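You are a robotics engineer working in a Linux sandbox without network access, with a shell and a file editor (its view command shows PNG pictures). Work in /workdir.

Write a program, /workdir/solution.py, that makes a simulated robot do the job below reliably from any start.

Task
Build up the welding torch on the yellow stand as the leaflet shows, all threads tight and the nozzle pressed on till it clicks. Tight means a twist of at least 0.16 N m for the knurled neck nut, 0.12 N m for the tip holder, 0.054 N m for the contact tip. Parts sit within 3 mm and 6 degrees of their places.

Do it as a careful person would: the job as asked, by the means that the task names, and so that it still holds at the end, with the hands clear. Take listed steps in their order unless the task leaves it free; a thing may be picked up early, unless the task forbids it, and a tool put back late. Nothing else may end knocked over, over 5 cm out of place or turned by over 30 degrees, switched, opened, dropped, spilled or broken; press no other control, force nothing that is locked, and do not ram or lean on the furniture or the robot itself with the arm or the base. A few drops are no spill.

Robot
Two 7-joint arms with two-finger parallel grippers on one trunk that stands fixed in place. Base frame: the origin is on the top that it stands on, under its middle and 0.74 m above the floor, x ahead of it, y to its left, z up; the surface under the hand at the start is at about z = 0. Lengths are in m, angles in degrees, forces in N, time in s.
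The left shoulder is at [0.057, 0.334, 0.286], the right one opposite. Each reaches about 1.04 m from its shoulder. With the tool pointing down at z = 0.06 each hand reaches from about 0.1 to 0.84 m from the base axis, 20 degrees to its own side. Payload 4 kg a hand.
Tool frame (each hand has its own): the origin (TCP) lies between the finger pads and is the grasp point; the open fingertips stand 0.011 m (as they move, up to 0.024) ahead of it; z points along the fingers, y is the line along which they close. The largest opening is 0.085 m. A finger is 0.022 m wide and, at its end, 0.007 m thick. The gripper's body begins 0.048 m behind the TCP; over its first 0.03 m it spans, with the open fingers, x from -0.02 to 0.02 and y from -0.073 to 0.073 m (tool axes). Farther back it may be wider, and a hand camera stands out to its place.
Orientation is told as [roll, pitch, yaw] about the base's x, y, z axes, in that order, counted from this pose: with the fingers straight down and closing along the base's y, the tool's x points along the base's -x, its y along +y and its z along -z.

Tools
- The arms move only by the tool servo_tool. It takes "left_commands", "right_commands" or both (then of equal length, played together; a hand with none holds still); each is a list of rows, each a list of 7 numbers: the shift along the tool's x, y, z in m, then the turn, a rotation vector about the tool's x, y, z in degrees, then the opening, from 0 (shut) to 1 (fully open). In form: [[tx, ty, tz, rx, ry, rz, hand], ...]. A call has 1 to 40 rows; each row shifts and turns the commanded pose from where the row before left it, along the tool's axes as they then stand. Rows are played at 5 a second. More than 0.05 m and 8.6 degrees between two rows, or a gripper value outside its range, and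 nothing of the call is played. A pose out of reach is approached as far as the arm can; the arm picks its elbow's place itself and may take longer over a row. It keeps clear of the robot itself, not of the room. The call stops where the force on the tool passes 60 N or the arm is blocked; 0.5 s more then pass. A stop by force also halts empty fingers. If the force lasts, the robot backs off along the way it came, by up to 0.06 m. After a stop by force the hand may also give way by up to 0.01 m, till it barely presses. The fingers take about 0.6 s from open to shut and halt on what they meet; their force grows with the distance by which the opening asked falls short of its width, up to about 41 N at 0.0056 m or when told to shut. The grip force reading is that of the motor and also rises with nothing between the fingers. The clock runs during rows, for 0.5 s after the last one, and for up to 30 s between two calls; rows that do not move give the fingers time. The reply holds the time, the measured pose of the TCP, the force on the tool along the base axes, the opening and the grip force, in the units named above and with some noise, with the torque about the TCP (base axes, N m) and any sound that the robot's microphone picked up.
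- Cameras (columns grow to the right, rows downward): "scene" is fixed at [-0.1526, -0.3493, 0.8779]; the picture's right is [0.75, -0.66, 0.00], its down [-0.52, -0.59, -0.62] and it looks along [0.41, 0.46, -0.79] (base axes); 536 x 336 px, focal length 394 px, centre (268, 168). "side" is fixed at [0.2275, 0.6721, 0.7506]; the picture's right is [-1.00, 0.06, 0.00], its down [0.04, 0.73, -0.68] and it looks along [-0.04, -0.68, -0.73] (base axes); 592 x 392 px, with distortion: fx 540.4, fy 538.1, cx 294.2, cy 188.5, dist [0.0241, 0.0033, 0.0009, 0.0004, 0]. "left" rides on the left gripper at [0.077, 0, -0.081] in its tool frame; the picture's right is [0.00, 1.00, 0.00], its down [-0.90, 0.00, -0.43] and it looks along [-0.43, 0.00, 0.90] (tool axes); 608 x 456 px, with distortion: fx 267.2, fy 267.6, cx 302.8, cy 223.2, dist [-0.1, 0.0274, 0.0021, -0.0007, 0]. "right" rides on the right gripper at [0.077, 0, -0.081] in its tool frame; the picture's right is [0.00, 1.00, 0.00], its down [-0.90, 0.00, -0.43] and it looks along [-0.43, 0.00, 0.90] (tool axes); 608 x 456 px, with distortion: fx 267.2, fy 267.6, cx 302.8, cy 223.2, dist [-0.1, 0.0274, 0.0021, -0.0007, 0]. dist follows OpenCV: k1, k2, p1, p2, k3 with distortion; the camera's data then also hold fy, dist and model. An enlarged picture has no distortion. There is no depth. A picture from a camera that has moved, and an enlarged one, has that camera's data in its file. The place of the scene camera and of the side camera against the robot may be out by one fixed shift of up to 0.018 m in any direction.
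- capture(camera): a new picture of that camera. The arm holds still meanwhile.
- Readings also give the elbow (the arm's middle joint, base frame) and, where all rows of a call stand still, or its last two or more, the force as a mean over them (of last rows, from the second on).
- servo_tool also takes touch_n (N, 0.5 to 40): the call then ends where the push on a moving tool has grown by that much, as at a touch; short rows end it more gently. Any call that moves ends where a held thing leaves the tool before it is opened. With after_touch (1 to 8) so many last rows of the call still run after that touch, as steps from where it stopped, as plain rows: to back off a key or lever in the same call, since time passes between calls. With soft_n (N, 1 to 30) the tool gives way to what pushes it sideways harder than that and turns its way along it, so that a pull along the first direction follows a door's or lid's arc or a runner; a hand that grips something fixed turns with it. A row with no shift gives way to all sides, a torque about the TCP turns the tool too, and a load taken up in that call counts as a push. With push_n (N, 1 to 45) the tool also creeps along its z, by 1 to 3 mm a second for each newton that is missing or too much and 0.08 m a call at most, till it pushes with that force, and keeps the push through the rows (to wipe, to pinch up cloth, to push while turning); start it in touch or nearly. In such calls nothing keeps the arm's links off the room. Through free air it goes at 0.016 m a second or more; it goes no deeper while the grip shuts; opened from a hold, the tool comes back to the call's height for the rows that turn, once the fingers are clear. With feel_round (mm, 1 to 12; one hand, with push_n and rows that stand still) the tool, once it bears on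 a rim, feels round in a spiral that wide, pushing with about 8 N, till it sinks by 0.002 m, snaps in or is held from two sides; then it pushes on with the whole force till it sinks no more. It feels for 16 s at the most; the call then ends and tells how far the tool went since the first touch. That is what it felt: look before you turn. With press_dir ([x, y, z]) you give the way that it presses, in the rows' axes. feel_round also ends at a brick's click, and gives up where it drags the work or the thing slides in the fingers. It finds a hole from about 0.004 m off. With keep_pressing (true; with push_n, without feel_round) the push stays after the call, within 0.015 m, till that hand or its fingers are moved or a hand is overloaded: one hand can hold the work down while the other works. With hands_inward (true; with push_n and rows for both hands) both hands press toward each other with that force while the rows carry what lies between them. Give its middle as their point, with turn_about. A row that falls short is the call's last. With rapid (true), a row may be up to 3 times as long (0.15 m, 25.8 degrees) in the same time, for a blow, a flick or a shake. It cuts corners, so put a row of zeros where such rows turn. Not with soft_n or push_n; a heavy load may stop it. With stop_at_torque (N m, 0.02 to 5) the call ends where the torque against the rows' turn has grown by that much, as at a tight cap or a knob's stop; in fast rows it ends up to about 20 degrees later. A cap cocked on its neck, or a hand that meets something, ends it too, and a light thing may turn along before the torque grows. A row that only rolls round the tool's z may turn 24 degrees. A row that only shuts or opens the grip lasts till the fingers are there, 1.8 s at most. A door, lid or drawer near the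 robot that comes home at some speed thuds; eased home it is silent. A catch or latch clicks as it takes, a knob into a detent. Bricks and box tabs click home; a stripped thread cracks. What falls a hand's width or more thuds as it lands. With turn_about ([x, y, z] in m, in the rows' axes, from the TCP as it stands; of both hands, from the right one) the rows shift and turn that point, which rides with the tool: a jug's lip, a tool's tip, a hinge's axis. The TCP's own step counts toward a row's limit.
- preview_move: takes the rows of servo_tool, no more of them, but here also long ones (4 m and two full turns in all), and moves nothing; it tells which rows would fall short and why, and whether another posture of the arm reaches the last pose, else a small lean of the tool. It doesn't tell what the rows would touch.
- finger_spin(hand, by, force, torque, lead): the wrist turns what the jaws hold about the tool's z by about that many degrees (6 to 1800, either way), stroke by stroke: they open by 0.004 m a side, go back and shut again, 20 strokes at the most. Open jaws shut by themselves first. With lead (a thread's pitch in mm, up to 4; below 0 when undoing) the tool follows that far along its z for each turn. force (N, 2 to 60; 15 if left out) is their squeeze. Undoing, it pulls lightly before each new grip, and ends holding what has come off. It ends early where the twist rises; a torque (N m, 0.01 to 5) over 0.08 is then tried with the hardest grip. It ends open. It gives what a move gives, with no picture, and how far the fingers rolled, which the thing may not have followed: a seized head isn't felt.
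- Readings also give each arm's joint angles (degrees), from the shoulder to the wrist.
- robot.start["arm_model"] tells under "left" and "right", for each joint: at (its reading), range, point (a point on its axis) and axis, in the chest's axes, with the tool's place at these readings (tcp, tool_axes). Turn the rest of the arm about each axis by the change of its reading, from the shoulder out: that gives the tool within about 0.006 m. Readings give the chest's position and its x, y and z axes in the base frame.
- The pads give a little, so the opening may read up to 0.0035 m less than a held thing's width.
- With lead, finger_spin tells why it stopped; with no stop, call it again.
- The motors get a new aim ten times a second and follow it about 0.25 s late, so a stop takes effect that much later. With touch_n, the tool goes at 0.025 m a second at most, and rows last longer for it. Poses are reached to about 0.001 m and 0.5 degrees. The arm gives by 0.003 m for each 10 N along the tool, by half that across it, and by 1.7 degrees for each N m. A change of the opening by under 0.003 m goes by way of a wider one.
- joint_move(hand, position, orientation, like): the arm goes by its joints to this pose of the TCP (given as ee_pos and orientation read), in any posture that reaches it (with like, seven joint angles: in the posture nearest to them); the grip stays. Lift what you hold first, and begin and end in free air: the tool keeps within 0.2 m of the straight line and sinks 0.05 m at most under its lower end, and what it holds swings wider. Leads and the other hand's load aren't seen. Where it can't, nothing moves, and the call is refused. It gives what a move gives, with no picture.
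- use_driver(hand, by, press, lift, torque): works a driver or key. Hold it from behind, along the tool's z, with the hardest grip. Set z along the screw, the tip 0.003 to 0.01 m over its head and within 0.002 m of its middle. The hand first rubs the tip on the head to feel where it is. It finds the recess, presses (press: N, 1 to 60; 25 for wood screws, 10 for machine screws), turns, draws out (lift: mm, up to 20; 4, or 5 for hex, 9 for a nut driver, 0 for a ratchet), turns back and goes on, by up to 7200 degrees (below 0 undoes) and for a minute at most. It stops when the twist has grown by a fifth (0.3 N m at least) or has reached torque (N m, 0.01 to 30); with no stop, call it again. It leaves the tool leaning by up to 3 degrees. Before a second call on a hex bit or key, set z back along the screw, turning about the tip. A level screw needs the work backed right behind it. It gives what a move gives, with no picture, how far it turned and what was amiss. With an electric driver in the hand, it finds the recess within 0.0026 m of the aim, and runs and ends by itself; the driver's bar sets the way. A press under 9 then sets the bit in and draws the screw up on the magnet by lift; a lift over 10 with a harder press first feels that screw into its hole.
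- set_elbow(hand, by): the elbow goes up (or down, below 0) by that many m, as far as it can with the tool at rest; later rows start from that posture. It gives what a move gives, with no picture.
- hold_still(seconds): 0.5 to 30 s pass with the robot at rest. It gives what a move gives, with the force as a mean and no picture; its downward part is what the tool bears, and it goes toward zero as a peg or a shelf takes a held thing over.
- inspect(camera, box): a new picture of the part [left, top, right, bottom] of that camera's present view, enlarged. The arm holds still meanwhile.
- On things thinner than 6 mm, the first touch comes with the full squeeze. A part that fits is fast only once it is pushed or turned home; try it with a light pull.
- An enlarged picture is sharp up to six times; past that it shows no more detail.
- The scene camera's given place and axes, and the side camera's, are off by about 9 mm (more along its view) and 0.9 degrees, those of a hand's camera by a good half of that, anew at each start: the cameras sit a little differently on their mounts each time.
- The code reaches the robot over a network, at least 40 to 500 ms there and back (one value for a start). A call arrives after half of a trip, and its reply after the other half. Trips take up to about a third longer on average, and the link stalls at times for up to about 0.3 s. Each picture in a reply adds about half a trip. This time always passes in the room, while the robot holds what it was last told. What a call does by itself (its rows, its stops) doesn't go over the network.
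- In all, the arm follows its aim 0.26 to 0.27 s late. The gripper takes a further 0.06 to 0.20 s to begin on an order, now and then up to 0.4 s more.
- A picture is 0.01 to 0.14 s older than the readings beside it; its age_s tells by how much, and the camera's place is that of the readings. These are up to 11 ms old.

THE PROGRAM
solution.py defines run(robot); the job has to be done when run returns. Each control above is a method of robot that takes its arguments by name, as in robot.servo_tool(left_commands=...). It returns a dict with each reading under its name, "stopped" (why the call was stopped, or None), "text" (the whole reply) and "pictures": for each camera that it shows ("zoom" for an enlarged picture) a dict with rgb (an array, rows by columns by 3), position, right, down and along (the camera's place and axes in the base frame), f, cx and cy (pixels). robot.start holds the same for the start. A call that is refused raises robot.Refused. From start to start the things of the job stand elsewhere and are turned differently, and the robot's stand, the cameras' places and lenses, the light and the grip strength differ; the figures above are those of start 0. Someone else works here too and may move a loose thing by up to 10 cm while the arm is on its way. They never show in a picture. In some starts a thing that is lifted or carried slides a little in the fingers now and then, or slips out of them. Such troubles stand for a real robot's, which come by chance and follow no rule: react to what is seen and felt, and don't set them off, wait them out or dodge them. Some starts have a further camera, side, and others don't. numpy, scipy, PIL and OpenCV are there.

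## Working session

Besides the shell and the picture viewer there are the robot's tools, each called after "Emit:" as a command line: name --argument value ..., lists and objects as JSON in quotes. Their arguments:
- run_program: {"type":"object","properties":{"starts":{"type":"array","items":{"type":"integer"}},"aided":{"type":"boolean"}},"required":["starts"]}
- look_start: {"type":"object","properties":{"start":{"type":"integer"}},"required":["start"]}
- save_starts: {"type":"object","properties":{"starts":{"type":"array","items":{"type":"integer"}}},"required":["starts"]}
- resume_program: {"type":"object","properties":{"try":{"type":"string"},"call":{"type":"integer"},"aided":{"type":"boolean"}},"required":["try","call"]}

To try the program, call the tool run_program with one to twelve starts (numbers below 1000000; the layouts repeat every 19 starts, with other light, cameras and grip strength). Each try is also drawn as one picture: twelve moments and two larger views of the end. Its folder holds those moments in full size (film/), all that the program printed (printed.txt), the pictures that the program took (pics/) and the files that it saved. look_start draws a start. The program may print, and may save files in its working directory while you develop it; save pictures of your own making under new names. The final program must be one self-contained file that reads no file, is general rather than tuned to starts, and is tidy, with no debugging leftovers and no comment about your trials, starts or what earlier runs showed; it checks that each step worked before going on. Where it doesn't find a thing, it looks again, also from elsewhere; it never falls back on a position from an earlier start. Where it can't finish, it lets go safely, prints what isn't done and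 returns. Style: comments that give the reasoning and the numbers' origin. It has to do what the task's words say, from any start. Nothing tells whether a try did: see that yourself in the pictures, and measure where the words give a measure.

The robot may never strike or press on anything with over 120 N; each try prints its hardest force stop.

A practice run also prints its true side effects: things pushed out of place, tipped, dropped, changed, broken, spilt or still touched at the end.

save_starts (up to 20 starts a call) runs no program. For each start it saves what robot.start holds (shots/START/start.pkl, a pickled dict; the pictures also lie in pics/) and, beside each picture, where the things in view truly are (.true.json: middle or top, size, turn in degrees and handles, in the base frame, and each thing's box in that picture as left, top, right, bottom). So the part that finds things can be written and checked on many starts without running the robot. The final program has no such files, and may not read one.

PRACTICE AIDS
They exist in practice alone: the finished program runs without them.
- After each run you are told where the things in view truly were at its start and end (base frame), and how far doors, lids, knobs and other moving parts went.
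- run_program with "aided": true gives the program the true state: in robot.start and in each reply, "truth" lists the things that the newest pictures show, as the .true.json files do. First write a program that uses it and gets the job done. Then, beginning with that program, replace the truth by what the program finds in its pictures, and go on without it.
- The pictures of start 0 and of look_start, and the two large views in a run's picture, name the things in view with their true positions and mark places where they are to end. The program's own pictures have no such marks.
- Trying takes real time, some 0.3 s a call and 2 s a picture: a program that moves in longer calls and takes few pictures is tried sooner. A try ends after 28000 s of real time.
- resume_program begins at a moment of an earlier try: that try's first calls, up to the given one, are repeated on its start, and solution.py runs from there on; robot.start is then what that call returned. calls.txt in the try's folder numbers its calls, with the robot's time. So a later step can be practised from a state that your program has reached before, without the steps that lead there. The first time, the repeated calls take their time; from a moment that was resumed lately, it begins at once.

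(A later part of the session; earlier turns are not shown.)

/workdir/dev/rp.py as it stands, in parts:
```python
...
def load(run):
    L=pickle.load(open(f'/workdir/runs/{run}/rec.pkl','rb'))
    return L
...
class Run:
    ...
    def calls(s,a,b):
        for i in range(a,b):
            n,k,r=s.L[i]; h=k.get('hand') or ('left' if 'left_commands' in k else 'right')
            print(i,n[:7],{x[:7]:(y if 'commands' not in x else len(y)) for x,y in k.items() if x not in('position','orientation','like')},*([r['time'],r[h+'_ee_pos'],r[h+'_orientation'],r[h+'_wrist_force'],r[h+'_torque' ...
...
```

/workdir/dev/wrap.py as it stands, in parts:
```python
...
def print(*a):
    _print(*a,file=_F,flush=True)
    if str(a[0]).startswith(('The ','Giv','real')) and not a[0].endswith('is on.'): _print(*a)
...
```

```bash
cd /workdir/dev; cat rp.py; cat > s1.py <<'E'
import sys,pickle,numpy as np
L=pickle.load(open(f'/workdir/runs/{sys.argv[1]}/rec.pkl','rb'))
last={}
for i,(n,k,r) in enumerate(L):
    if isinstance(r,str): continue
    for t in r.get('truth',[]):
        if sys.argv[2] in t['name']:
            c=np.array(t['centre'])
            if t['name'] not in last or np.abs(c-last[t['name']]).max()>0.0025:
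                print(i,r['time'],t['name'],c,t['tilt']); last[t['name']]=c
    if r.get('heard'): print(i,r['time'],'heard',r['heard'])
E
python s1.py 022_start2 diffuser;  awk '/contact tip is on/{f=1} f' ../runs/022_start2/log.txt | cut -c1-150 | head -40
```

```text
"""Helpers to read a recorded run."""
from u import *
def load(run):
    L=pickle.load(open(f'/workdir/runs/{run}/rec.pkl','rb'))
    return L
def dec(r):
    r=dict(r); r['pictures']={c:{**p,'rgb':cv2.imdecode(p['rgb'],1)} for c,p in r.get('pictures',{}).items()}; return r
def pic(L,i):
    return list(dec(L[i][2])['pictures'].values())[0]
import re,sol
from sol import *
class Run:
    def __init__(s,name):
        s.L=load(name); s.start=dec(s.L[0][2]); s.txt=''.join(open(f).read() for f in glob.glob(f'/workdir/runs/{name}/[lp]*.txt'))
        s.arms={n:Arm(s,n) for n in('left','right')}; s.bench=Bench(s,list(s.arms.values())); s.cams={c.name:c for c in s.bench.cameras}
        num=lambda t:np.array([float(x) for x in t.split()])
        m=re.search(r'CAL \[(.*?)\] (\S+)',s.txt)
        if m: s.bench.stand.pose=Pose(num(m[1])).turned('z',float(m[2]))
        for n,a,b in re.findall(r'\n    (left|right|scene|side) \[(.*?)\] \[(.*?)\]',s.txt):
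            s.cams[n].mount=Pose(num(a)*MM,rotation(np.radians(num(b)))); s.cams[n].calibrated=True
        s.parts={p.name.split()[-1]:p for p in s.bench.parts}
    def at(s,i):
        for n,k,r in s.L[:i+1]:
            if isinstance(r,dict) and 'left_ee_pos' in r:
                last=r
        for a in s.arms.values(): a.read(last)
    def view(s,i):
        s.at(i); return View(pic(s.L,i),s.cams[s.L[i][1]['camera']])
    def truth(s,i,name):
        for n,k,r in s.L[i::-1]:
            for t in (r.get('truth',[]) if isinstance(r,dict) else []):
                if t['name'].split()[-1]==name: return {a:b for a,b in t.items() if a not in('box','size','name')}
    def calls(s,a,b):
        for i in range(a,b):
            n,k,r=s.L[i]; h=k.get('hand') or ('left' if 'left_commands' in k else 'right')
            print(i,n[:7],{x[:7]:(y if 'commands' not in x else len(y)) for x,y in k.items() if x not in('position','orientation','like')},*([r['time'],r[h+'_ee_pos'],r[h+'_orientation'],r[h+'_wrist_force'],r[h+'_torque'],r[h+'_width'],r['stopped'] and r['stopped'][:30],r.get('heard','')] if isinstance(r,dict) and 'left_ee_pos' in r else []))
    def place_all(s,i):
        for th in (s.bench.leaflet,s.bench.block,*s.bench.parts):
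            t=s.truth(i,th.name.split()[-1]); th.pose=None
            if t and t['tilt']<20: th.pose=Pose([*t['centre'][:2],t['foot_top_z'][0]]).turned('z',t['yaw'])
0 0.0 gas diffuser [ 0.224 -0.041  0.007] 0
357 872.8 gas diffuser [ 0.223 -0.041  0.046] 0
358 877.5 gas diffuser [ 0.441 -0.11   0.249] 0
361 881.4 gas diffuser [ 0.44  -0.111  0.229] 1
363 887.5 gas diffuser [ 0.441 -0.11   0.205] 1
472 1196.2 gas diffuser [ 0.415 -0.005  0.036] 116
472 1196.2 heard thud
473 1197.5 gas diffuser [0.397 0.05  0.01 ] 90
The contact tip is on.
PLAN gas nozzle left lean 0 [ 0.288  -0.0744  0.033 ] q [-61.  42. 102.   0.  36. -11.]
 #443 t1131 reco nozzle le OK s0.83 sh1.00 c0.84 alt0.40 [ 0.2873 -0.0744  0.0335] tilt0.0 err [ 0.3 -0.4 -0.5] T0 0.2s
 #449 t1149 meas nozzle le OK s0.82 sh1.00 c0.65 alt0.00 [ 0.4408 -0.1092  0.3151] tilt0.5 err [ 0.8 -1.2  1.1] T1 0.2s
   #453 t1162 servo l [0.44, -0.1098, 0.2192] F [0.2, -0.1, -0.9] T [0.02, 0.04, 0.01] w 0.0267 row 22: TOUCH
   #455 t1165 servo l [0.4394, -0.109, 0.2195] F [-0.3, 0.1, -1.5] T [-0.01, 0.01, 0.02] w 0.0267 row 5: TOUCH
   #457 t1169 servo l [0.44, -0.1087, 0.2197] F [1.0, -1.0, -2.1] T [-0.02, 0.03, 0.01] w 0.0267 row 5: TOUCH
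   #459 t1172 servo l [0.441, -0.1102, 0.2196] F [-0.3, -0.7, -0.8] T [0.04, 0.0, 0.02] w 0.0267 row 5: TOUCH
   #461 t1176 servo l [0.4393, -0.1103, 0.2195] F [-0.1, 0.0, -1.0] T [-0.04, -0.01, -0.01] w 0.0267 row 5: TOUCH
   #463 t1179 servo l [0.4385, -0.1103, 0.2189] F [0.8, 0.0, 0.1] T [0.0, 0.0, 0.01] w 0.0267 row 5: TOUCH
   #465 t1183 servo l [0.439, -0.1092, 0.2188] F [0.0, 0.7, 1.4] T [0.0, 0.01, 0.01] w 0.0267 row 5: TOUCH
   #467 t1186 servo l [0.4411, -0.109, 0.2198] F [0.2, -0.8, -0.1] T [-0.02, 0.03, 0.0] w 0.0267 row 4: TOUCH
   #469 t1190 servo l [0.4379, -0.11, 0.2188] F [0.6, -0.4, 0.9] T [-0.01, -0.03, -0.02] w 0.0267 row 5: TOUCH
   #471 t1194 servo l [0.4389, -0.1076, 0.2192] F [1.1, 0.7, 1.6] T [-0.01, 0.02, -0.02] w 0.0267 row 4: TOUCH
   #472 t1196 servo l [0.4393, -0.106, 0.3118] F [0.2, 0.2, -1.2] T [0.0, -0.03, 0.0] w 0.0267 heard: thud
 #474 t1198 meas nozzle le OK s0.82 sh1.00 c0.65 alt0.00 [ 0.4406 -0.1103  0.3149] tilt0.4 err [ 0.6 -0.3  1.9] T1 0.2s
   #478 t1210 servo l [0.4391, -0.1094, 0.22] F [0.1, -0.6, 0.8] T [-0.08, 0.02, -0.02] w 0.0267 row 22: TOUCH
   #480 t1214 servo l [0.44, -0.1083, 0.2189] F [0.3, 0.2, 0.4] T [0.0, -0.01, 0.01] w 0.0267 row 6: TOUCH
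   #482 t1218 servo l [0.4401, -0.1091, 0.2194] F [-0.1, -0.1, -1.4] T [-0.07, -0.01, 0.01] w 0.0267 row 5: TOUCH
   #484 t1221 servo l [0.4404, -0.1102, 0.2194] F [0.7, -0.9, -1.2] T [-0.05, 0.02, 0.0] w 0.0267 row 4: TOUCH
   #486 t1224 servo l [0.4395, -0.1099, 0.2193] F [-0.3, -0.1, -1.9] T [-0.02, 0.02, 0.0] w 0.0267 row 5: TOUCH
   #488 t1228 servo l [0.4393, -0.1105, 0.2192] F [-0.4, 0.6, 0.3] T [-0.01, -0.05, -0.01] w 0.0267 row 6: TOUCH
   #490 t1232 servo l [0.4389, -0.109, 0.2189] F [0.3, 1.2, 0.5] T [-0.02, -0.03, 0.01] w 0.0267 row 5: TOUCH
   #492 t1235 servo l [0.4406, -0.1093, 0.2197] F [0.5, -0.3, 0.2] T [-0.05, 0.03, 0.0] w 0.0267 row 4: TOUCH
   #494 t1239 servo l [0.4386, -0.1095, 0.2191] F [0.4, 0.0, 0.0] T [-0.01, 0.01, -0.01] w 0.0267 row 5: TOUCH
   #496 t1243 servo l [0.4392, -0.1081, 0.2189] F [-0.9, -0.2, 0.7] T [-0.02, 0.0, 0.0] w 0.0267 row 5: TOUCH
   #498 t1246 servo l [0.4406, -0.1082, 0.2188] F [0.0, 0.5, 0.6] T [0.0, 0.02, -0.01] w 0.0267 row 4: TOUCH
   #500 t1250 servo l [0.4411, -0.1097, 0.2196] F [-0.3, -0.4, -1.3] T [-0.01, 0.01, 0.01] w 0.0267 row 4: TOUCH
   #502 t1253 servo l [0.4408, -0.1104, 0.2195] F [-0.2, 0.6, -0.5] T [0.02, 0.01, -0.01] w 0.0267 row 4: TOUCH
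   #504 t1257 servo l [0.4402, -0.1111, 0.2192] F [0.3, 1.3, -0.1] T [0.0, 0.02, -0.04] w 0.0267 row 4: TOUCH
   #506 t1260 servo l [0.4389, -0.1112, 0.2189] F [-0.5, -0.4, 1.4] T [0.04, 0.0, -0.02] w 0.0267 row 5: TOUCH
   #508 t1264 servo l [0.4376, -0.1093, 0.2191] F [0.5, -0.2, 0.0] T [-0.05, -0.04, -0.02] w 0.0267 row 5: TOUCH
   #510 t1268 servo l [0.4383, -0.1078, 0.2192] F [1.1, -0.7, 1.3] T [0.0, -0.01, -0.01] w 0.0267 row 5: TOUCH
The gas nozzle: it catches on its way down.
 #513 t1275 meas nozzle le OK s0.87 sh0.85 c0.67 alt0.00 [ 0.2399 -0.0692  0.1256] tilt0.2 err [ 0.9 -1.2  1.6] T0 0.2s
   #516 t1284 servo l [0.2407, -0.0703, 0.0332] F [-0.2, -0.4, 1.7] T [-0.01, 0.0, 0.02] w 0.0259 row 8: TOUCH
PLAN gas nozzle left lean 0 [ 0.2406 -0.0706  0.0346] q [-66.  40. 108.  -0.  32. -53.]
 #520 t1296 reco nozzle le OK s0.78 sh1.00 c0.86 alt0.41 [ 0.2404 -0.0697  0.0335] tilt0.0 err [ 0.4  0.3 -0.5] T0 0.2s
 #527 t1312 meas nozzle le+sc OK s0.82 sh0.84 c0.64 alt0.00 [ 0.4397 -0.11    0.3112] tilt0.5 err [ 0.7 -1.   1.2] T1 0.3s
   #531 t1326 servo l [0.4411, -0.1106, 0.2223] F [0.5, -0.5, -2.2] T [0.01, 0.0, 0.0] w 0.026 row 23: TOUCH
```

```bash
cd /workdir/dev; cat > s2.py <<'E'
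import sys,pickle,numpy as np
from scipy.spatial.transform import Rotation
np.set_printoptions(precision=1,suppress=True,linewidth=170)
for run in sys.argv[1:]:
    L=pickle.load(open(f'/workdir/runs/{run}/rec.pkl','rb')); held={}; tot=0; print('##',run)
    for i,(n,k,r) in enumerate(L):
        if isinstance(r,str) or 'left_ee_pos' not in r: continue
        for h in('left','right'):
            c=k.get(h+'_commands'); R=Rotation.from_euler('xyz',r[h+'_orientation'],degrees=True).as_matrix()@np.diag([-1,1,-1]); p=np.array(r[h+'_ee_pos'])
            T={t['name']:t for t in r.get('truth',[])}
            if c and c[-1][6]>0 and h in held: tot+=r['time']-held.pop(h)[3]
            if c and c[-1][6]==0 and h not in held and r[h+'_width']>0.004 and T:
                t=min(T.values(),key=lambda t:np.linalg.norm(t['centre']-(p+R[:,2]*0.018)))
                if p[2]<0.095: held[h]=[t['name'],R.T@(t['centre']-p)*1e3,t['tilt'],r['time'],r[h+'_gripper_force']]
            if h in held and held[h][0] in T:
                t=T[held[h][0]]; l=R.T@(t['centre']-p)*1e3; d=l-held[h][1]
                if np.abs(d).max()>1.6:
                    print(i,f"{r['time']-held[h][3]:.0f}s",t['name'],'tool',d,'world',R@d,'tilt',t['tilt'],'z',p[2],'gf',held[h][4],r[h+'_gripper_force'],'w',r[h+'_width'],'TOUCH' if r['stopped'] else '',r.get('heard','')); held[h][1]=l
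                    if np.abs(d).max()>40: tot+=r['time']-held.pop(h)[3]
    print('total held',round(tot))
E
python s2.py 019_start5 019_start12 020_start{0,2,3,5,8} 022_start{0,2,3,5,9,14}
```

```text
## 019_start5
total held 154
## 019_start12
total held 0
## 020_start0
total held 84
## 020_start2
189 7s tip holder tool [ 228.9 -116.5  253.5] world [ 251.3   54.9 -253.1] tilt 97 z 0.2794 gf 31.8 26.1 w 0.0 TOUCH thud
229 2s tip holder tool [-32.  -35.6  48.9] world [ 14.3  39.7 -53.9] tilt 97 z 0.081 gf 31.8 24.0 w 0.0  
279 7s tip holder tool [301.6  32.5  14.2] world [ 255.2   48.6 -157.2] tilt 97 z 0.1805 gf 31.4 25.4 w 0.0 TOUCH 
total held 131
## 020_start3
total held 0
## 020_start5
total held 742
## 020_start8
total held 0
## 022_start0
total held 446
## 022_start2
190 7s insulator tool [-0.4 -0.3 -3.2] world [0.1 0.6 3.2] tilt 1 z 0.2501 gf 31.5 32.1 w 0.0204  
525 7s gas nozzle tool [-0.1 -0.6  3.8] world [ 0.1  0.7 -3.8] tilt 1 z 0.3128 gf 32.0 31.5 w 0.026  
total held 622
## 022_start3
62 10s torch neck tool [-0.  -0.4  2.7] world [-0.2 -0.6 -2.6] tilt 0 z 0.2224 gf 31.5 30.5 w 0.0169  
155 146s torch neck tool [ 1.1 -0.1  2.9] world [-0.1  0.5 -3.1] tilt 5 z 0.1724 gf 31.5 31.1 w 0.0169  
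247 276s torch neck tool [1.5 0.5 2.5] world [ 0.2  1.  -2.7] tilt 6 z 0.1741 gf 31.5 31.1 w 0.0169  
total held 565
## 022_start5
total held 205
## 022_start9
186 5s tip holder tool [  41.8 -158.1  261.8] world [   9.5  163.4 -261.7] tilt 97 z 0.296 gf 42.3 33.8 w 0.0 TOUCH thud
307 13s contact tip tool [ 1.5 -0.6  1.8] world [-0.1 -0.6 -2.4] tilt 0 z 0.2778 gf 42.4 42.5 w 0.0101  
560 12s gas nozzle tool [-0.  -0.4  4.9] world [-0.4  0.2 -4.9] tilt 1 z 0.2524 gf 42.9 42.9 w 0.0262  
total held 567
## 022_start14
438 2s gas nozzle tool [-61.5 -11.4 101.8] world [   3.1   44.2 -110.9] tilt 92 z 0.1258 gf 33.1 26.9 w 0.0  
463 2s gas nozzle tool [49.1 -4.4 80.8] world [ -6.6 -12.1 -93.6] tilt 90 z 0.1269 gf 32.8 26.7 w 0.0 TOUCH 
555 121s gas nozzle tool [-168.    -3.7   36.9] world [  62.6   46.  -153.5] tilt 90 z 0.1722 gf 32.1 26.9 w 0.0 TOUCH thud
581 2s gas nozzle tool [-50.8 -12.8  72. ] world [ -7.2 -10.2 -88.2] tilt 90 z 0.1246 gf 32.9 27.0 w 0.0 TOUCH 
total held 422
```

```bash
cd /workdir/dev; awk '/contact tip is on/{f=1} f' ../runs/022_start14/log.txt | cut -c1-150 | awk '!/TOUCH/ || (++n%12==0)' | head -60; python - <<'E'
from rp import *
R=Run('022_start14'); R.calls(433,440); R.calls(459,465)
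R=Run('022_start9'); R.calls(180,188)
E
```

```text
The contact tip is on.
PLAN gas nozzle left lean 10 [ 0.2664 -0.1726  0.0346] q [-66.  45.  97.  -5.  29.  17.]
 #434 t1003 reco nozzle le OK s0.77 sh1.00 c0.65 alt0.29 [ 0.2673 -0.173   0.0335] tilt0.0 err [ 0.3  0.  -0.5] T0 0.3s
The gas nozzle: it slipped out of the fingers.
 #442 t1018 meas nozzle si+sc NO s0.13 sh1.00 c0.16 alt0.00 [ 0.5393 -0.1096  0.2082] tilt1.6 err [269.3  21.4 194.2] T90 0.2s
 #447 t1025 meas nozzle le+si NO s0.12 sh1.00 c0.16 alt0.00 [ 0.5409 -0.1097  0.212 ] tilt0.8 err [270.9  21.3 198. ] T90 0.2s
 #449 t1025 meas nozzle le+si NO s0.08 sh1.00 c0.12 alt0.00 [ 0.5399 -0.1098  0.2482] tilt0.6 err [269.9  21.2 234.2] T90 0.2s
 #455 t1030 reco block ri NO s0.36 sh0.78 c0.72 alt0.00 [-0.1307 -0.1163  0.012 ] tilt0.0 err [-987.7   46.7    0. ] T0 0.3s
 #456 t1030 reco block si OK s0.94 sh1.00 c0.82 alt0.00 [ 0.8576 -0.164   0.012 ] tilt0.0 err [ 0.6 -1.   0. ] T0 0.3s
 #457 t1030 reco nozzle ri OK s0.87 sh1.00 c0.87 alt0.29 [ 0.2685 -0.1307  0.0133] tilt90.0 err [-1.5  0.3 -0.7] T90 0.9s
PLAN gas nozzle right lean 50 [ 0.2675 -0.1362  0.0318] q [ 58.  51. 104. -15.  64. -10.]
 #459 t1040 reco nozzle ri OK s0.90 sh1.00 c0.89 alt0.28 [ 0.2699 -0.1295  0.0133] tilt90.0 err [-0.1  1.5 -0.7] T90 0.2s
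   #463 t1051 servo r [0.2693, -0.1366, 0.1269] F [-0.2, -0.8, -0.1] T [0.01, 0.01, -0.02] w 0.0 row 8: the held thing left the tool
The gas nozzle: it slipped out of the fingers.
 #467 t1055 meas nozzle le+si NO s0.12 sh1.00 c0.16 alt0.00 [ 0.5409 -0.1098  0.2122] tilt1.6 err [277.9  35.2 198.2] T90 0.2s
 #472 t1064 meas nozzle le+si NO s0.12 sh1.00 c0.16 alt0.00 [ 0.5409 -0.1096  0.2124] tilt1.5 err [277.9  35.4 198.4] T90 0.2s
 #474 t1064 meas nozzle le+si NO s0.08 sh1.00 c0.12 alt0.00 [ 0.54   -0.1097  0.2482] tilt0.7 err [277.   35.3 234.2] T90 0.2s
 #480 t1069 reco block si OK s0.94 sh1.00 c0.82 alt0.00 [ 0.8576 -0.164   0.012 ] tilt0.0 err [ 0.6 -1.   0. ] T0 0.3s
 #481 t1069 reco nozzle ri OK s0.88 sh1.00 c0.85 alt0.32 [ 0.2623 -0.1446  0.0133] tilt90.0 err [-0.7  0.4 -0.7] T90 0.9s
PLAN gas nozzle left lean 50 [ 0.2629 -0.1412  0.0318] q [ -49.   46.  123. -117.   34.  -16.]
 #484 t1084 reco nozzle le OK s0.88 sh1.00 c0.83 alt0.18 [ 0.264  -0.1436  0.0133] tilt90.0 err [ 1.   1.4 -0.7] T90 0.2s
 #491 t1100 meas nozzle le+si OK s0.77 sh1.00 c0.48 alt0.00 [ 0.5389 -0.1072  0.31  ] tilt0.7 err [-0.1 -0.2 -1. ] T1 0.3s
 #517 t1145 meas nozzle le+si OK s0.74 sh1.00 c0.55 alt0.00 [ 0.5404 -0.1113  0.3124] tilt0.3 err [ 0.4 -0.3 -1.6] T0 0.3s
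   #523 t1161 servo l [0.5398, -0.0903, 0.2245] F [-0.1, 0.3, -1.0] T [0.04, 0.01, 0.01] w 0.0265 row 5: TOUCH
   #547 t1198 servo l [0.5403, -0.0927, 0.2245] F [-0.7, 0.1, 0.3] T [-0.01, -0.05, 0.0] w 0.0265 row 4: TOUCH
The gas nozzle: it catches on its way down.
   #555 t1214 servo l [0.3246, -0.1278, 0.1722] F [0.2, -0.6, -0.5] T [-0.04, 0.05, 0.05] w 0.0 heard: thud row 14: the held thing left the tool
The gas nozzle: it slipped out of the fingers.
 #559 t1217 meas nozzle si+sc NO s0.14 sh1.00 c0.16 alt0.00 [ 0.5395 -0.1098  0.2085] tilt1.8 err [166.5 -15.8 194.5] T90 0.2s
 #564 t1226 meas nozzle le+si NO s0.13 sh1.00 c0.16 alt0.00 [ 0.5414 -0.11    0.2128] tilt1.6 err [168.4 -16.  198.8] T90 0.2s
 #566 t1226 meas nozzle le+si NO s0.08 sh1.00 c0.12 alt0.00 [ 0.5406 -0.11    0.2482] tilt1.1 err [167.6 -16.  234.2] T90 0.2s
 #572 t1231 reco block ri NO s0.46 sh0.73 c0.70 alt0.00 [-0.1309 -0.2151  0.012 ] tilt0.0 err [-987.9  -52.1    0. ] T0 0.3s
 #573 t1231 reco block si OK s0.94 sh1.00 c0.82 alt0.00 [ 0.8576 -0.164   0.012 ] tilt0.0 err [ 0.6 -1.   0. ] T0 0.3s
 #574 t1231 reco nozzle ri OK s0.82 sh1.00 c0.92 alt0.45 [ 0.3726 -0.093   0.0133] tilt90.0 err [-0.4  1.  -0.7] T90 0.9s
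PLAN gas nozzle left lean -50 [ 0.3797 -0.0966  0.0345] q [ -35.   48.  119. -110.   36.  138.]
 #577 t1247 reco nozzle le OK s0.77 sh1.00 c0.84 alt0.30 [ 0.3729 -0.0927  0.0133] tilt90.0 err [-0.1  1.3 -0.7] T90 0.2s
   #581 t1257 servo l [0.3796, -0.0974, 0.1246] F [-0.7, 0.1, 0.0] T [0.0, 0.05, -0.01] w 0.0 row 8: the held thing left the tool
The gas nozzle: it slipped out of the fingers.
 #585 t1261 meas nozzle le+si NO s0.17 sh1.00 c0.19 alt0.00 [ 0.5403 -0.1099  0.2098] tilt1.0 err [174.3  -4.9 195.8] T90 0.2s
 #590 t1269 meas nozzle le+si NO s0.13 sh1.00 c0.16 alt0.00 [ 0.5407 -0.1108  0.2115] tilt1.9 err [174.7  -5.8 197.5] T90 0.2s
 #592 t1269 meas nozzle le+si NO s0.08 sh1.00 c0.12 alt0.00 [ 0.5404 -0.1099  0.2481] tilt1.2 err [174.4  -4.9 234.1] T90 0.2s
 #598 t1274 reco block si OK s0.94 sh1.00 c0.82 alt0.00 [ 0.8576 -0.164   0.012 ] tilt0.0 err [ 0.6 -1.   0. ] T0 0.4s
 #599 t1274 reco nozzle ri OK s0.83 sh1.00 c0.92 alt0.51 [ 0.365  -0.105   0.0133] tilt90.0 err [-1.  -0.  -0.7] T90 1.1s
PLAN gas nozzle right lean 60 [ 0.3646 -0.1041  0.0286] q [ 56.  47. 106. -31.  51. -28.]
 #601 t1283 reco nozzle ri OK s0.87 sh1.00 c0.90 alt0.21 [ 0.3654 -0.1037  0.0133] tilt90.0 err [-0.6  1.3 -0.7] T90 0.3s
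 #608 t1301 meas nozzle ri+si OK s0.75 sh1.00 c0.86 alt0.00 [ 0.539  -0.1111  0.3108] tilt0.1 err [-0.  -0.1 -1.2] T0 0.3s
   #628 t1338 servo r [0.5418, -0.1251, 0.2217] F [1.9, 0.0, 0.8] T [0.03, -0.08, -0.02] w 0.0268 row 5: TOUCH
 #634 t1345 meas nozzle ri+si OK s0.73 sh1.00 c0.85 alt0.00 [ 0.5395 -0.1096  0.3134] tilt0.3 err [ 0.5  0.4 -0.6] T0 0.3s
   #658 t1389 servo r [0.545, -0.1242, 0.2223] F [0.2, 0.1, -1.1] T [-0.07, -0.01, -0.01] w 0.0268 row 4: TOUCH
The gas nozzle: it catches on its way down.
The gas nozzle: there is no place to set the gas nozzle down.
The gas nozzle: there is no place to set the gas nozzle down.
The gas nozzle: there is no place to set the gas nozzle down.
The gas nozzle: there is no place to set the gas nozzle down.
Giving up: the gas nozzle will not go on. Not done: gas nozzle
The hands are not clear: there is no place to set the gas nozzle down.
real 2491 cpu 98 sim 1410.2 calls 672
433 servo_t {'left_co': 25} 1002.7 [0.2651, -0.1736, 0.1255] [0.1, 10.0, 100.7] [0.5, 0.7, -0.4] [0.0, 0.02, 0.01] 0.0853 None 
434 inspect {'camera': 'left', 'box': [189, 159, 409, 324]}
435 servo_t {'left_co': 21, 'touch_n': 4} 1008.5 [0.2668, -0.1694, 0.0381] [0.1, 10.0, 100.7] [0.9, -0.2, -0.7] [0.0, -0.07, -0.02] 0.0365 None 
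436 servo_t {'left_co': 4, 'touch_n': 4} 1010.0 [0.2673, -0.1729, 0.0349] [0.1, 10.0, 100.7] [-0.4, -0.8, 0.2] [-0.02, -0.01, 0.02] 0.0365 None 
437 servo_t {'left_co': 2} 1011.5 [0.2672, -0.1728, 0.0349] [0.1, 10.0, 100.7] [-0.3, 0.0, -0.6] [0.02, -0.03, -0.01] 0.0266 None 
438 servo_t {'left_co': 8} 1013.8 [0.2671, -0.174, 0.1258] [0.1, 10.0, 100.7] [-0.2, 0.3, -0.5] [0.0, 0.01, -0.01] 0.0 None 
439 servo_t {'left_co': 2} 1015.2 [0.2671, -0.1741, 0.1259] [0.1, 10.0, 100.7] [-0.5, 0.1, 0.4] [-0.01, 0.0, -0.04] 0.036 None 
459 inspect {'camera': 'right', 'box': [162, 0, 469, 230]}
460 servo_t {'right_c': 21, 'touch_n': 4} 1045.5 [0.2685, -0.1344, 0.0334] [-0.2, -40.3, -100.3] [0.1, -0.2, -0.4] [0.02, -0.03, -0.05] 0.0361 None 
461 servo_t {'right_c': 3, 'touch_n': 4} 1046.8 [0.2696, -0.1347, 0.0321] [0.1, -39.7, -100.4] [1.0, 0.7, 0.9] [0.01, -0.03, -0.01] 0.0361 None 
462 servo_t {'right_c': 2} 1048.3 [0.2697, -0.1346, 0.0323] [0.1, -39.7, -100.4] [0.0, -0.7, 0.1] [0.01, -0.05, -0.04] 0.0263 None 
463 servo_t {'right_c': 8} 1050.7 [0.2693, -0.1366, 0.1269] [0.1, -39.3, -100.5] [-0.2, -0.8, -0.1] [0.01, 0.01, -0.02] 0.0 stopped in row 8 (right hand): 
464 servo_t {'right_c': 2} 1052.2 [0.2693, -0.1367, 0.1267] [0.1, -39.4, -100.5] [0.1, 0.4, 0.0] [-0.01, 0.0, 0.03] 0.0359 None 
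180 servo_t {'right_c': 32} 402.2 [0.6047, -0.1909, 0.0932] [0.1, 0.2, -178.8] [-0.1, 0.2, 0.4] [0.0, 0.02, -0.02] 0.0853 None 
181 inspect {'camera': 'right', 'box': [234, 178, 374, 284]}
182 servo_t {'right_c': 14, 'touch_n': 4} 407.0 [0.6063, -0.192, 0.0441] [-0.1, -0.2, -178.9] [-0.3, -0.4, 0.5] [0.01, -0.02, -0.01] 0.0218 None 
183 servo_t {'right_c': 4, 'touch_n': 4} 408.4 [0.6054, -0.1916, 0.0402] [-0.1, -0.2, -178.9] [-0.2, 0.1, -1.1] [0.03, 0.0, 0.0] 0.0218 None 
184 servo_t {'right_c': 2} 409.8 [0.6054, -0.1917, 0.0403] [-0.1, -0.1, -178.9] [0.4, 0.5, 0.5] [-0.01, 0.02, 0.02] 0.012 None 
185 servo_t {'right_c': 8} 412.1 [0.6055, -0.1924, 0.0931] [-0.1, -0.1, -178.8] [0.1, 0.4, -0.3] [0.03, -0.02, -0.03] 0.012 None 
186 servo_t {'right_c': 17} 414.8 [0.5647, -0.119, 0.296] [0.1, 0.5, -167.7] [-0.2, 0.6, 1.4] [0.01, -0.04, 0.0] 0.0 stopped in row 11 (right hand) thud
187 servo_t {'right_c': 2} 416.0 [0.565, -0.1196, 0.2928] [0.2, 0.2, -167.7] [-0.6, 0.0, -0.8] [0.0, 0.0, -0.01] 0.0219 None 
```

```bash
cd /workdir; echo S3; awk '/PLAN torch neck/{f=1} /torch neck is on/{f=0} f' runs/022_start3/log.txt | cut -c1-140 | awk '!/TOUCH/ || (++n%7==1)' | head -40; echo; awk '/gas diffuser is on/{f=1} f' runs/022_start3/log.txt | cut -c1-140 | awk '!/TOUCH/ || (++n%4==1)' | head -34; echo S0;  awk '/gas diffuser is on/{f=1} /STROKES/{f=0} f' runs/022_start0/log.txt | cut -c1-140 | awk '!/TOUCH/ || (++n%7==1)'; echo S14;  awk '/insulator is on|gas diffuser is on/{f=1} /STROKES/{f=0} f' runs/022_start14/log.txt | cut -c1-140 | awk '!/TOUCH/ || (++n%7==1)'
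```

```text
S3
PLAN torch neck right lean -10 [ 0.3002 -0.462   0.08  ] q [-33.  26. 128.   6.  36.  15.]
 #55 t123 reco block ri OK s0.92 sh1.00 c0.78 alt0.00 [ 0.2875 -0.4336  0.012 ] tilt0.0 err [ 0.5 -0.6 -0. ] T0 0.1s
 #56 t123 reco tip ri OK s0.63 sh1.00 c0.76 alt0.28 [ 0.2551 -0.5433  0.016 ] tilt0.0 err [ 0.1 -1.3  0. ] T0 0.3s
 #57 t123 reco neck ri OK s0.75 sh0.98 c0.25 alt0.30 [ 0.2988 -0.4611  0.065 ] tilt0.0 err [-0.2 -0.1 -0. ] T0 0.5s
 #64 t144 meas neck ri+si OK s0.77 sh0.94 c0.14 alt0.22 [ 0.1893 -0.1431  0.2054] tilt1.7 err [ 0.3 -1.1  0.4] T0 1.1s
   #68 t153 servo r [0.1893, -0.1354, 0.1597] F [2.1, 0.8, -2.0] T [0.07, -0.02, 0.01] w 0.0169 row 12: TOUCH
   #82 t174 servo r [0.1893, -0.1354, 0.1575] F [-0.3, -0.6, -0.8] T [-0.01, 0.02, 0.0] w 0.0169 row 11: TOUCH
   #96 t194 servo r [0.1891, -0.1346, 0.1602] F [-0.4, -0.6, -1.7] T [0.0, -0.02, 0.0] w 0.0169 row 9: TOUCH
   #110 t215 servo r [0.1888, -0.1339, 0.1595] F [1.0, -0.2, -3.1] T [0.08, -0.06, 0.0] w 0.0169 row 10: TOUCH
   #124 t235 servo r [0.1886, -0.1327, 0.1608] F [-0.2, 0.3, -3.7] T [0.07, -0.05, -0.05] w 0.0169 row 9: TOUCH
   #138 t254 servo r [0.189, -0.1317, 0.1677] F [-0.7, -0.1, -0.8] T [-0.01, 0.03, 0.01] w 0.0169 row 4: TOUCH
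   #152 t274 servo r [0.1907, -0.1317, 0.1697] F [0.3, 0.2, 0.1] T [0.02, -0.05, 0.0] w 0.0169 row 3: TOUCH
 #164 t289 meas neck ri+si OK s0.58 sh1.00 c0.13 alt0.00 [ 0.1907 -0.1423  0.2056] tilt0.4 err [ 0.7 -3.3  0.6] T5 1.0s
   #172 t302 servo r [0.1886, -0.1348, 0.1715] F [0.2, -0.1, 1.0] T [-0.02, 0.03, 0.0] w 0.0169 row 3: TOUCH
   #186 t323 servo r [0.1892, -0.1339, 0.1701] F [0.0, -0.1, -0.9] T [0.05, 0.02, 0.01] w 0.0169 row 2: TOUCH
   #200 t343 servo r [0.1894, -0.133, 0.1639] F [-0.2, -0.8, -1.8] T [-0.04, -0.01, -0.01] w 0.0169 row 9: TOUCH
   #214 t362 servo r [0.1903, -0.1324, 0.1723] F [-0.4, -0.5, 1.8] T [0.0, -0.02, 0.02] w 0.0169 row 4: TOUCH
   #228 t382 servo r [0.1896, -0.1345, 0.1708] F [0.4, 1.2, 0.5] T [-0.01, -0.04, 0.06] w 0.0169 row 3: TOUCH
   #242 t402 servo r [0.189, -0.133, 0.1706] F [-0.2, 0.4, 0.5] T [-0.04, 0.07, 0.05] w 0.0169 row 2: TOUCH
   #256 t422 servo r [0.1892, -0.1324, 0.1739] F [0.2, 0.0, -1.7] T [0.0, 0.02, 0.01] w 0.0169 row 3: TOUCH
   #270 t443 servo r [0.1894, -0.1306, 0.1725] F [-0.4, 0.6, -4.6] T [0.07, -0.01, 0.07] w 0.0169 row 3: TOUCH
   #284 t463 servo r [0.1897, -0.1303, 0.1742] F [0.2, 0.2, -1.7] T [0.0, -0.01, -0.03] w 0.0169 row 3: TOUCH
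   #298 t483 servo r [0.1886, -0.1315, 0.1733] F [-0.1, -0.1, 0.1] T [-0.04, 0.08, 0.01] w 0.0169 row 5: TOUCH
   #312 t503 servo r [0.1891, -0.1304, 0.1738] F [0.4, -1.2, -0.9] T [-0.01, 0.01, 0.03] w 0.0169 row 5: TOUCH
   #326 t522 servo r [0.187, -0.1297, 0.1734] F [0.0, 0.6, -1.4] T [0.02, -0.03, 0.03] w 0.0169 row 4: TOUCH
The torch neck: it catches on its way down.
 #330 t531 meas neck ri OK s0.71 sh1.00 c0.18 alt0.00 [0.446  0.1387 0.186 ] tilt8.5 err [ 0.  -0.3  1. ] T10 0.5s
PLAN torch neck right lean -10 [0.4487 0.1402 0.0708] q [  55.   50.   75.  -11.   50. -115.]
 #337 t561 reco neck ri OK s0.71 sh1.00 c0.29 alt0.24 [0.4504 0.1397 0.055 ] tilt0.0 err [-0.6 -0.3  0. ] T0 0.4s
PLAN torch neck right lean -10 [0.4496 0.1404 0.07  ] q [ 55.  55.  65. -11.  63. -76.]
 #339 t578 reco neck ri OK s0.68 sh1.00 c0.29 alt0.27 [0.4506 0.1402 0.055 ] tilt0.0 err [-0.4  0.2  0. ] T0 0.5s
 #346 t595 meas neck ri+si OK s0.75 sh0.90 c0.12 alt0.31 [ 0.1896 -0.1413  0.2057] tilt0.6 err [-0.4 -0.3  0.7] T0 0.8s
 #354 t611 meas neck ri+si OK s0.78 sh0.94 c0.34 alt0.00 [ 0.1905 -0.1396  0.1397] tilt0.2 err [0.5 0.4 1.7] T0 0.6s

The gas diffuser is on.
PLAN contact tip right lean -10 [ 0.2591 -0.5438  0.0341] q [-41.  34. 127. -12.  28. -23.]
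 #552 t1069 reco block ri OK s0.86 sh1.00 c0.86 alt0.00 [ 0.2876 -0.4319  0.012 ] tilt0.0 err [0.6 1.1 0. ] T0 0.1s
 #553 t1069 reco tip ri OK s0.72 sh1.00 c0.86 alt0.38 [ 0.255  -0.5419  0.016 ] tilt0.0 err [-0.   0.1  0. ] T0 0.3s
 #559 t1083 meas tip ri OK s0.74 sh1.00 c0.58 alt0.00 [ 0.187  -0.1471  0.2522] tilt4.7 err [-2.  -6.1 -4.8] T0 0.2s
   #563 t1090 servo r [0.1933, -0.1281, 0.2478] F [-0.5, 0.1, 0.2] T [0.0, -0.01, -0.01] w 0.01 row 9: TOUCH
   #564 t1091 servo r [0.1933, -0.1281, 0.2478] F [0.3, -0.3, 0.1] T [0.01, 0.0, -0.02] w 0.0198 heard: thud
   #565 t1094 servo r [0.194, -0.1287, 0.2781] F [0.1, 0.4, -0.5] T [0.01, -0.01, -0.03] w 0.0198 heard: thud, thud, thud, thud
 #567 t1094 meas tip ri+si NO s0.16 sh0.88 c0.05 alt0.00 [ 0.1898 -0.1402  0.2256] tilt0.4 err [ 68.8 282.8 960.6] T90 0.2s
 #571 t1103 meas tip si NO s0.16 sh0.88 c0.13 alt0.00 [ 0.1901 -0.1403  0.2259] tilt0.1 err [ 69.1 282.7 960.9] T90 0.1s
 #572 t1103 meas tip si NO s0.24 sh1.00 c0.09 alt0.00 [ 0.1905 -0.1404  0.2298] tilt2.6 err [ 69.5 282.6 964.8] T90 0.1s
The contact tip: it did not stay in its place.
 #573 t1103 meas tip si NO s0.14 sh0.75 c0.16 alt0.00 [ 0.1902 -0.1404  0.2212] tilt0.4 err [ 69.2 282.6 956.2] T90 0.1s
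 #574 t1103 meas tip si NO s0.12 sh0.74 c0.17 alt0.00 [ 0.1902 -0.1405  0.2208] tilt0.3 err [ 69.2 282.5 955.8] T90 0.1s
 #575 t1103 meas tip si NO s0.13 sh0.76 c0.14 alt0.00 [ 0.1901 -0.1404  0.2225] tilt0.1 err [ 69.1 282.6 957.5] T90 0.1s
 #581 t1112 reco block ri OK s0.86 sh1.00 c0.87 alt0.00 [ 0.2881 -0.4349  0.012 ] tilt0.0 err [ 1.1 -1.9  0. ] T0 0.3s
 #582 t1112 reco tip si NO s0.00 sh0.00 c0.00 alt0.00 [0.2219 0.4007 0.016 ] tilt0.0 err [100.9 823.7 751. ] T90 0.5s
 #583 t1112 reco tip si NO s0.34 sh0.88 c0.00 alt0.00 [0.2008 0.4619 0.016 ] tilt0.0 err [ 79.8 884.9 751. ] T90 0.5s
 #584 t1112 reco tip le NO s0.34 sh0.96 c0.03 alt0.00 [ 0.1507 -0.0977  0.0146] tilt90.0 err [ 29.7 325.3 749.6] T90 4.2s
 #585 t1112 reco tip ri NO s0.39 sh0.71 c0.12 alt0.18 [ 0.1637 -0.1807  0.0146] tilt90.0 err [ 42.7 242.3 749.6] T90 5.0s
 #586 t1112 reco tip ri NO s0.38 sh1.00 c0.00 alt0.00 [ 0.2857 -0.3993  0.04  ] tilt0.0 err [164.7  23.7 775. ] T90 5.1s
 #590 t1135 reco tip le NO s0.28 sh0.90 c0.00 alt0.00 [ 0.4677 -0.1605  0.016 ] tilt0.0 err [346.7 262.5 751. ] T90 0.4s
 #591 t1135 reco tip le NO s0.39 sh0.51 c0.05 alt0.00 [ 0.2111 -0.1891  0.0146] tilt90.0 err [ 90.1 233.9 749.6] T90 3.9s
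 #613 t1215 reco tip le NO s0.18 sh0.92 c0.00 alt0.00 [0.2262 0.4837 0.016 ] tilt0.0 err [105.2 906.7 751. ] T90 0.4s
 #614 t1215 reco tip le NO s0.42 sh0.92 c0.39 alt0.38 [ 0.2243 -0.112   0.0146] tilt90.0 err [103.3 311.  749.6] T90 4.8s
 #619 t1235 reco tip ri NO s0.38 sh0.96 c0.18 alt0.31 [ 0.2249 -0.0905  0.0256] tilt0.0 err [103.9 332.5 760.6] T90 4.6s
 #620 t1235 reco tip ri NO s0.31 sh0.33 c0.00 alt0.00 [ 0.3208 -0.4216  0.016 ] tilt0.0 err [199.8   1.4 751. ] T90 4.3s
 #625 t1261 reco tip le NO s0.59 sh0.51 c0.06 alt0.13 [ 0.1616 -0.1777  0.0146] tilt90.0 err [ 40.6 245.3 749.6] T90 5.0s
 #630 t1282 reco tip ri NO s0.25 sh0.51 c0.00 alt0.00 [0.077  0.0003 0.016 ] tilt0.0 err [-44.  423.3 751. ] T90 0.6s
 #635 t1299 reco tip le NO s0.67 sh0.33 c0.07 alt0.08 [ 0.1582 -0.1804  0.0146] tilt90.0 err [ 37.2 242.6 749.6] T90 4.2s
 #636 t1299 reco tip le NO s0.33 sh1.00 c0.00 alt0.00 [ 0.3373 -0.4675  0.016 ] tilt0.0 err [216.3 -44.5 751. ] T90 4.1s
 #641 t1322 reco tip ri NO s0.14 sh0.93 c0.00 alt0.00 [ 0.6695 -0.1124  0.016 ] tilt0.0 err [548.5 310.6 751. ] T90 0.5s
 #642 t1322 reco tip ri NO s0.40 sh0.93 c0.05 alt0.00 [ 0.2137 -0.1911  0.0146] tilt90.0 err [ 92.7 231.9 749.6] T90 3.9s
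 #648 t1347 reco tip le NO s0.00 sh0.00 c0.00 alt0.00 [-0.1189 -0.0075  0.016 ] tilt0.0 err [-239.9  415.5  751. ] T90 0.5s
S0
The gas diffuser is on.
PLAN contact tip left lean -20 [ 0.1912 -0.0899  0.0495] q [-76.  49.  86.   5.  65.  11.]
 #255 t734 reco tip le OK s0.62 sh1.00 c0.61 alt0.43 [ 0.1915 -0.0758  0.0256] tilt0.0 err [ 0.5  0.2 -0.4] T0 0.3s
 #261 t748 meas tip le OK s0.63 sh0.82 c0.54 alt0.00 [ 0.1902 -0.0408  0.2608] tilt3.0 err [ 0.2 -1.8  1.8] T1 0.2s
   #265 t756 servo l [0.19, -0.0526, 0.2517] F [-0.3, -0.5, 0.4] T [0.03, 0.0, -0.04] w 0.01 row 6: TOUCH
   #279 t779 servo l [0.1925, -0.052, 0.2534] F [0.1, 1.0, 1.0] T [0.03, 0.01, 0.02] w 0.01 row 4: TOUCH
 #286 t790 meas tip le OK s0.62 sh0.82 c0.54 alt0.00 [ 0.1899 -0.0411  0.2597] tilt3.0 err [-0.1 -3.1  2.7] T1 0.2s
   #298 t811 servo l [0.1907, -0.0506, 0.2534] F [-0.2, 0.7, -0.8] T [0.11, 0.04, 0.0] w 0.01 row 4: TOUCH
   #312 t835 servo l [0.1926, -0.0503, 0.2549] F [0.1, -0.4, -0.1] T [0.0, -0.01, 0.01] w 0.01 row 3: TOUCH
The contact tip: it catches on its way down.
 #326 t860 meas tip le OK s0.55 sh0.82 c0.62 alt0.00 [0.3095 0.1438 0.069 ] tilt7.2 err [-1.5  2.8 -2. ] T6 0.2s
PLAN contact tip left lean -10 [0.3125 0.2076 0.0331] q [-30.  33. 128.   8.  28.  14.]
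 #333 t875 reco tip le OK s0.67 sh1.00 c0.83 alt0.36 [0.3114 0.2085 0.016 ] tilt0.0 err [0.4 0.5 0. ] T0 0.3s
 #339 t890 meas tip le OK s0.68 sh0.84 c0.50 alt0.00 [ 0.1899 -0.0439  0.2622] tilt4.0 err [-0.1 -2.9  3.2] T0 0.2s
   #343 t897 servo l [0.191, -0.0405, 0.2484] F [0.3, 0.2, 0.1] T [0.05, 0.03, -0.03] w 0.01 row 3: TOUCH
   #357 t920 servo l [0.1919, -0.0406, 0.2485] F [0.9, -0.5, 1.4] T [0.01, -0.01, -0.01] w 0.01 row 4: TOUCH
 #364 t931 meas tip le OK s0.67 sh0.84 c0.53 alt0.00 [ 0.1904 -0.0336  0.2521] tilt2.1 err [ 0.4  3.4 -2.9] T1 0.2s
 #371 t944 meas tip le OK s0.78 sh0.89 c0.86 alt0.00 [ 0.19   -0.0393  0.2262] tilt0.9 err [-0.   0.7 -1.8] T0 0.1s
S14
The insulator is on.
PLAN tip holder right lean 0 [ 0.4405 -0.0628  0.0386] q [  35.   41.  102.    0.   36. -132.]
 #204 t446 reco holder ri OK s0.65 sh1.00 c0.80 alt0.36 [ 0.4396 -0.0636  0.014 ] tilt0.0 err [-0.4  0.4  0. ] T0 0.3s
The tip holder: the fingers closed to 0 mm, which is not its width.
PLAN tip holder right lean 0 [ 0.4396 -0.0636  0.0386] q [ 35.  41. 102.   0.  36. -73.]
 #211 t462 reco holder ri NO s0.04 sh1.00 c0.00 alt0.00 [ 0.428  -0.0576  0.014 ] tilt0.0 err [-51.  -58.6   0. ] T0 0.3s
 #213 t466 reco holder ri NO s0.02 sh1.00 c0.00 alt0.00 [ 0.4529 -0.0698  0.014 ] tilt0.0 err [-26.1 -70.8   0. ] T0 0.3s
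 #215 t466 reco holder ri OK s0.59 sh1.00 c0.92 alt0.39 [0.4793 0.0011 0.014 ] tilt0.0 err [0.3 0.1 0. ] T0 0.6s
PLAN tip holder right lean 0 [0.4793 0.0011 0.0406] q [38. 47. 87.  0. 46. -5.]
 #217 t471 reco diffuser ri OK s0.75 sh1.00 c0.38 alt0.31 [ 0.5738 -0.0146  0.007 ] tilt0.0 err [0.8 0.4 0. ] T0 0.2s
 #218 t471 reco holder ri OK s0.69 sh1.00 c0.85 alt0.39 [0.4792 0.0012 0.014 ] tilt0.0 err [0.2 0.2 0. ] T0 0.3s
 #225 t484 meas holder ri+sc OK s0.75 sh0.80 c0.67 alt0.00 [ 0.5405 -0.1117  0.2327] tilt0.6 err [-0.5  0.3 -0.3] T0 0.2s
   #229 t492 servo r [0.5393, -0.1103, 0.2321] F [-0.8, 0.1, 0.3] T [-0.02, -0.03, -0.02] w 0.0121 row 9: TOUCH
 #233 t495 meas holder ri+le OK s0.65 sh1.00 c0.84 alt0.00 [ 0.5403 -0.1089  0.2049] tilt0.3 err [ 0.3  1.1 -0.1] T0 0.2s
The gas diffuser is on.
PLAN contact tip right lean 0 [ 0.8605 -0.211   0.033 ] q [ 5. 70. 40. 12. 48. 62.]
 #298 t688 reco block ri OK s0.78 sh0.73 c0.47 alt0.00 [ 0.8568 -0.163   0.012 ] tilt0.0 err [-0.2  0.   0. ] T0 0.1s
 #299 t688 reco tip ri OK s0.71 sh1.00 c0.85 alt0.36 [ 0.8644 -0.2009  0.016 ] tilt0.0 err [0.4 0.1 0. ] T0 0.2s
 #306 t703 meas tip ri+le OK s0.56 sh0.86 c0.48 alt0.00 [ 0.5403 -0.1111  0.2615] tilt3.6 err [ 1.3 -1.1  2.5] T1 0.3s
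   #322 t728 servo r [0.5438, -0.1127, 0.2464] F [0.7, 0.2, 0.5] T [-0.04, 0.03, 0.0] w 0.0101 row 5: TOUCH
 #332 t742 meas tip ri+le OK s0.52 sh0.81 c0.48 alt0.00 [ 0.5403 -0.1105  0.2572] tilt2.3 err [ 1.3 -1.5  2.2] T0 0.3s
   #342 t758 servo r [0.5435, -0.1141, 0.2461] F [-0.8, -0.9, 1.7] T [-0.03, 0.07, 0.01] w 0.0101 row 6: TOUCH
   #356 t780 servo r [0.5451, -0.1125, 0.2463] F [0.2, -0.1, 0.9] T [-0.01, 0.05, -0.01] w 0.0101 row 5: TOUCH
The contact tip: it catches on its way down.
 #373 t806 meas tip ri+sc OK s0.53 sh0.85 c0.58 alt0.00 [0.3794 0.0019 0.0686] tilt1.9 err [-1.6  0.9 -1.4] T2 0.3s
   #376 t813 servo r [0.3883, -0.003, 0.035] F [-0.4, -0.1, 0.6] T [0.01, 0.0, 0.0] w 0.0101 row 9: TOUCH
PLAN contact tip right lean 0 [0.3807 0.0002 0.0316] q [ 46.  42. 103.  -0.  35.  69.]
 #380 t819 reco tip ri OK s0.65 sh1.00 c0.83 alt0.31 [ 0.382  -0.0002  0.016 ] tilt0.0 err [ 0.  -0.2  0. ] T0 0.3s
 #387 t832 meas tip ri+le OK s0.48 sh0.85 c0.54 alt0.00 [ 0.5402 -0.1095  0.2579] tilt0.5 err [ 0.2 -0.5  0.9] T0 0.3s
 #395 t844 meas tip ri+le OK s0.69 sh0.91 c0.82 alt0.00 [ 0.5404 -0.1102  0.2284] tilt0.3 err [ 0.4 -0.2  0.4] T0 0.2s
```

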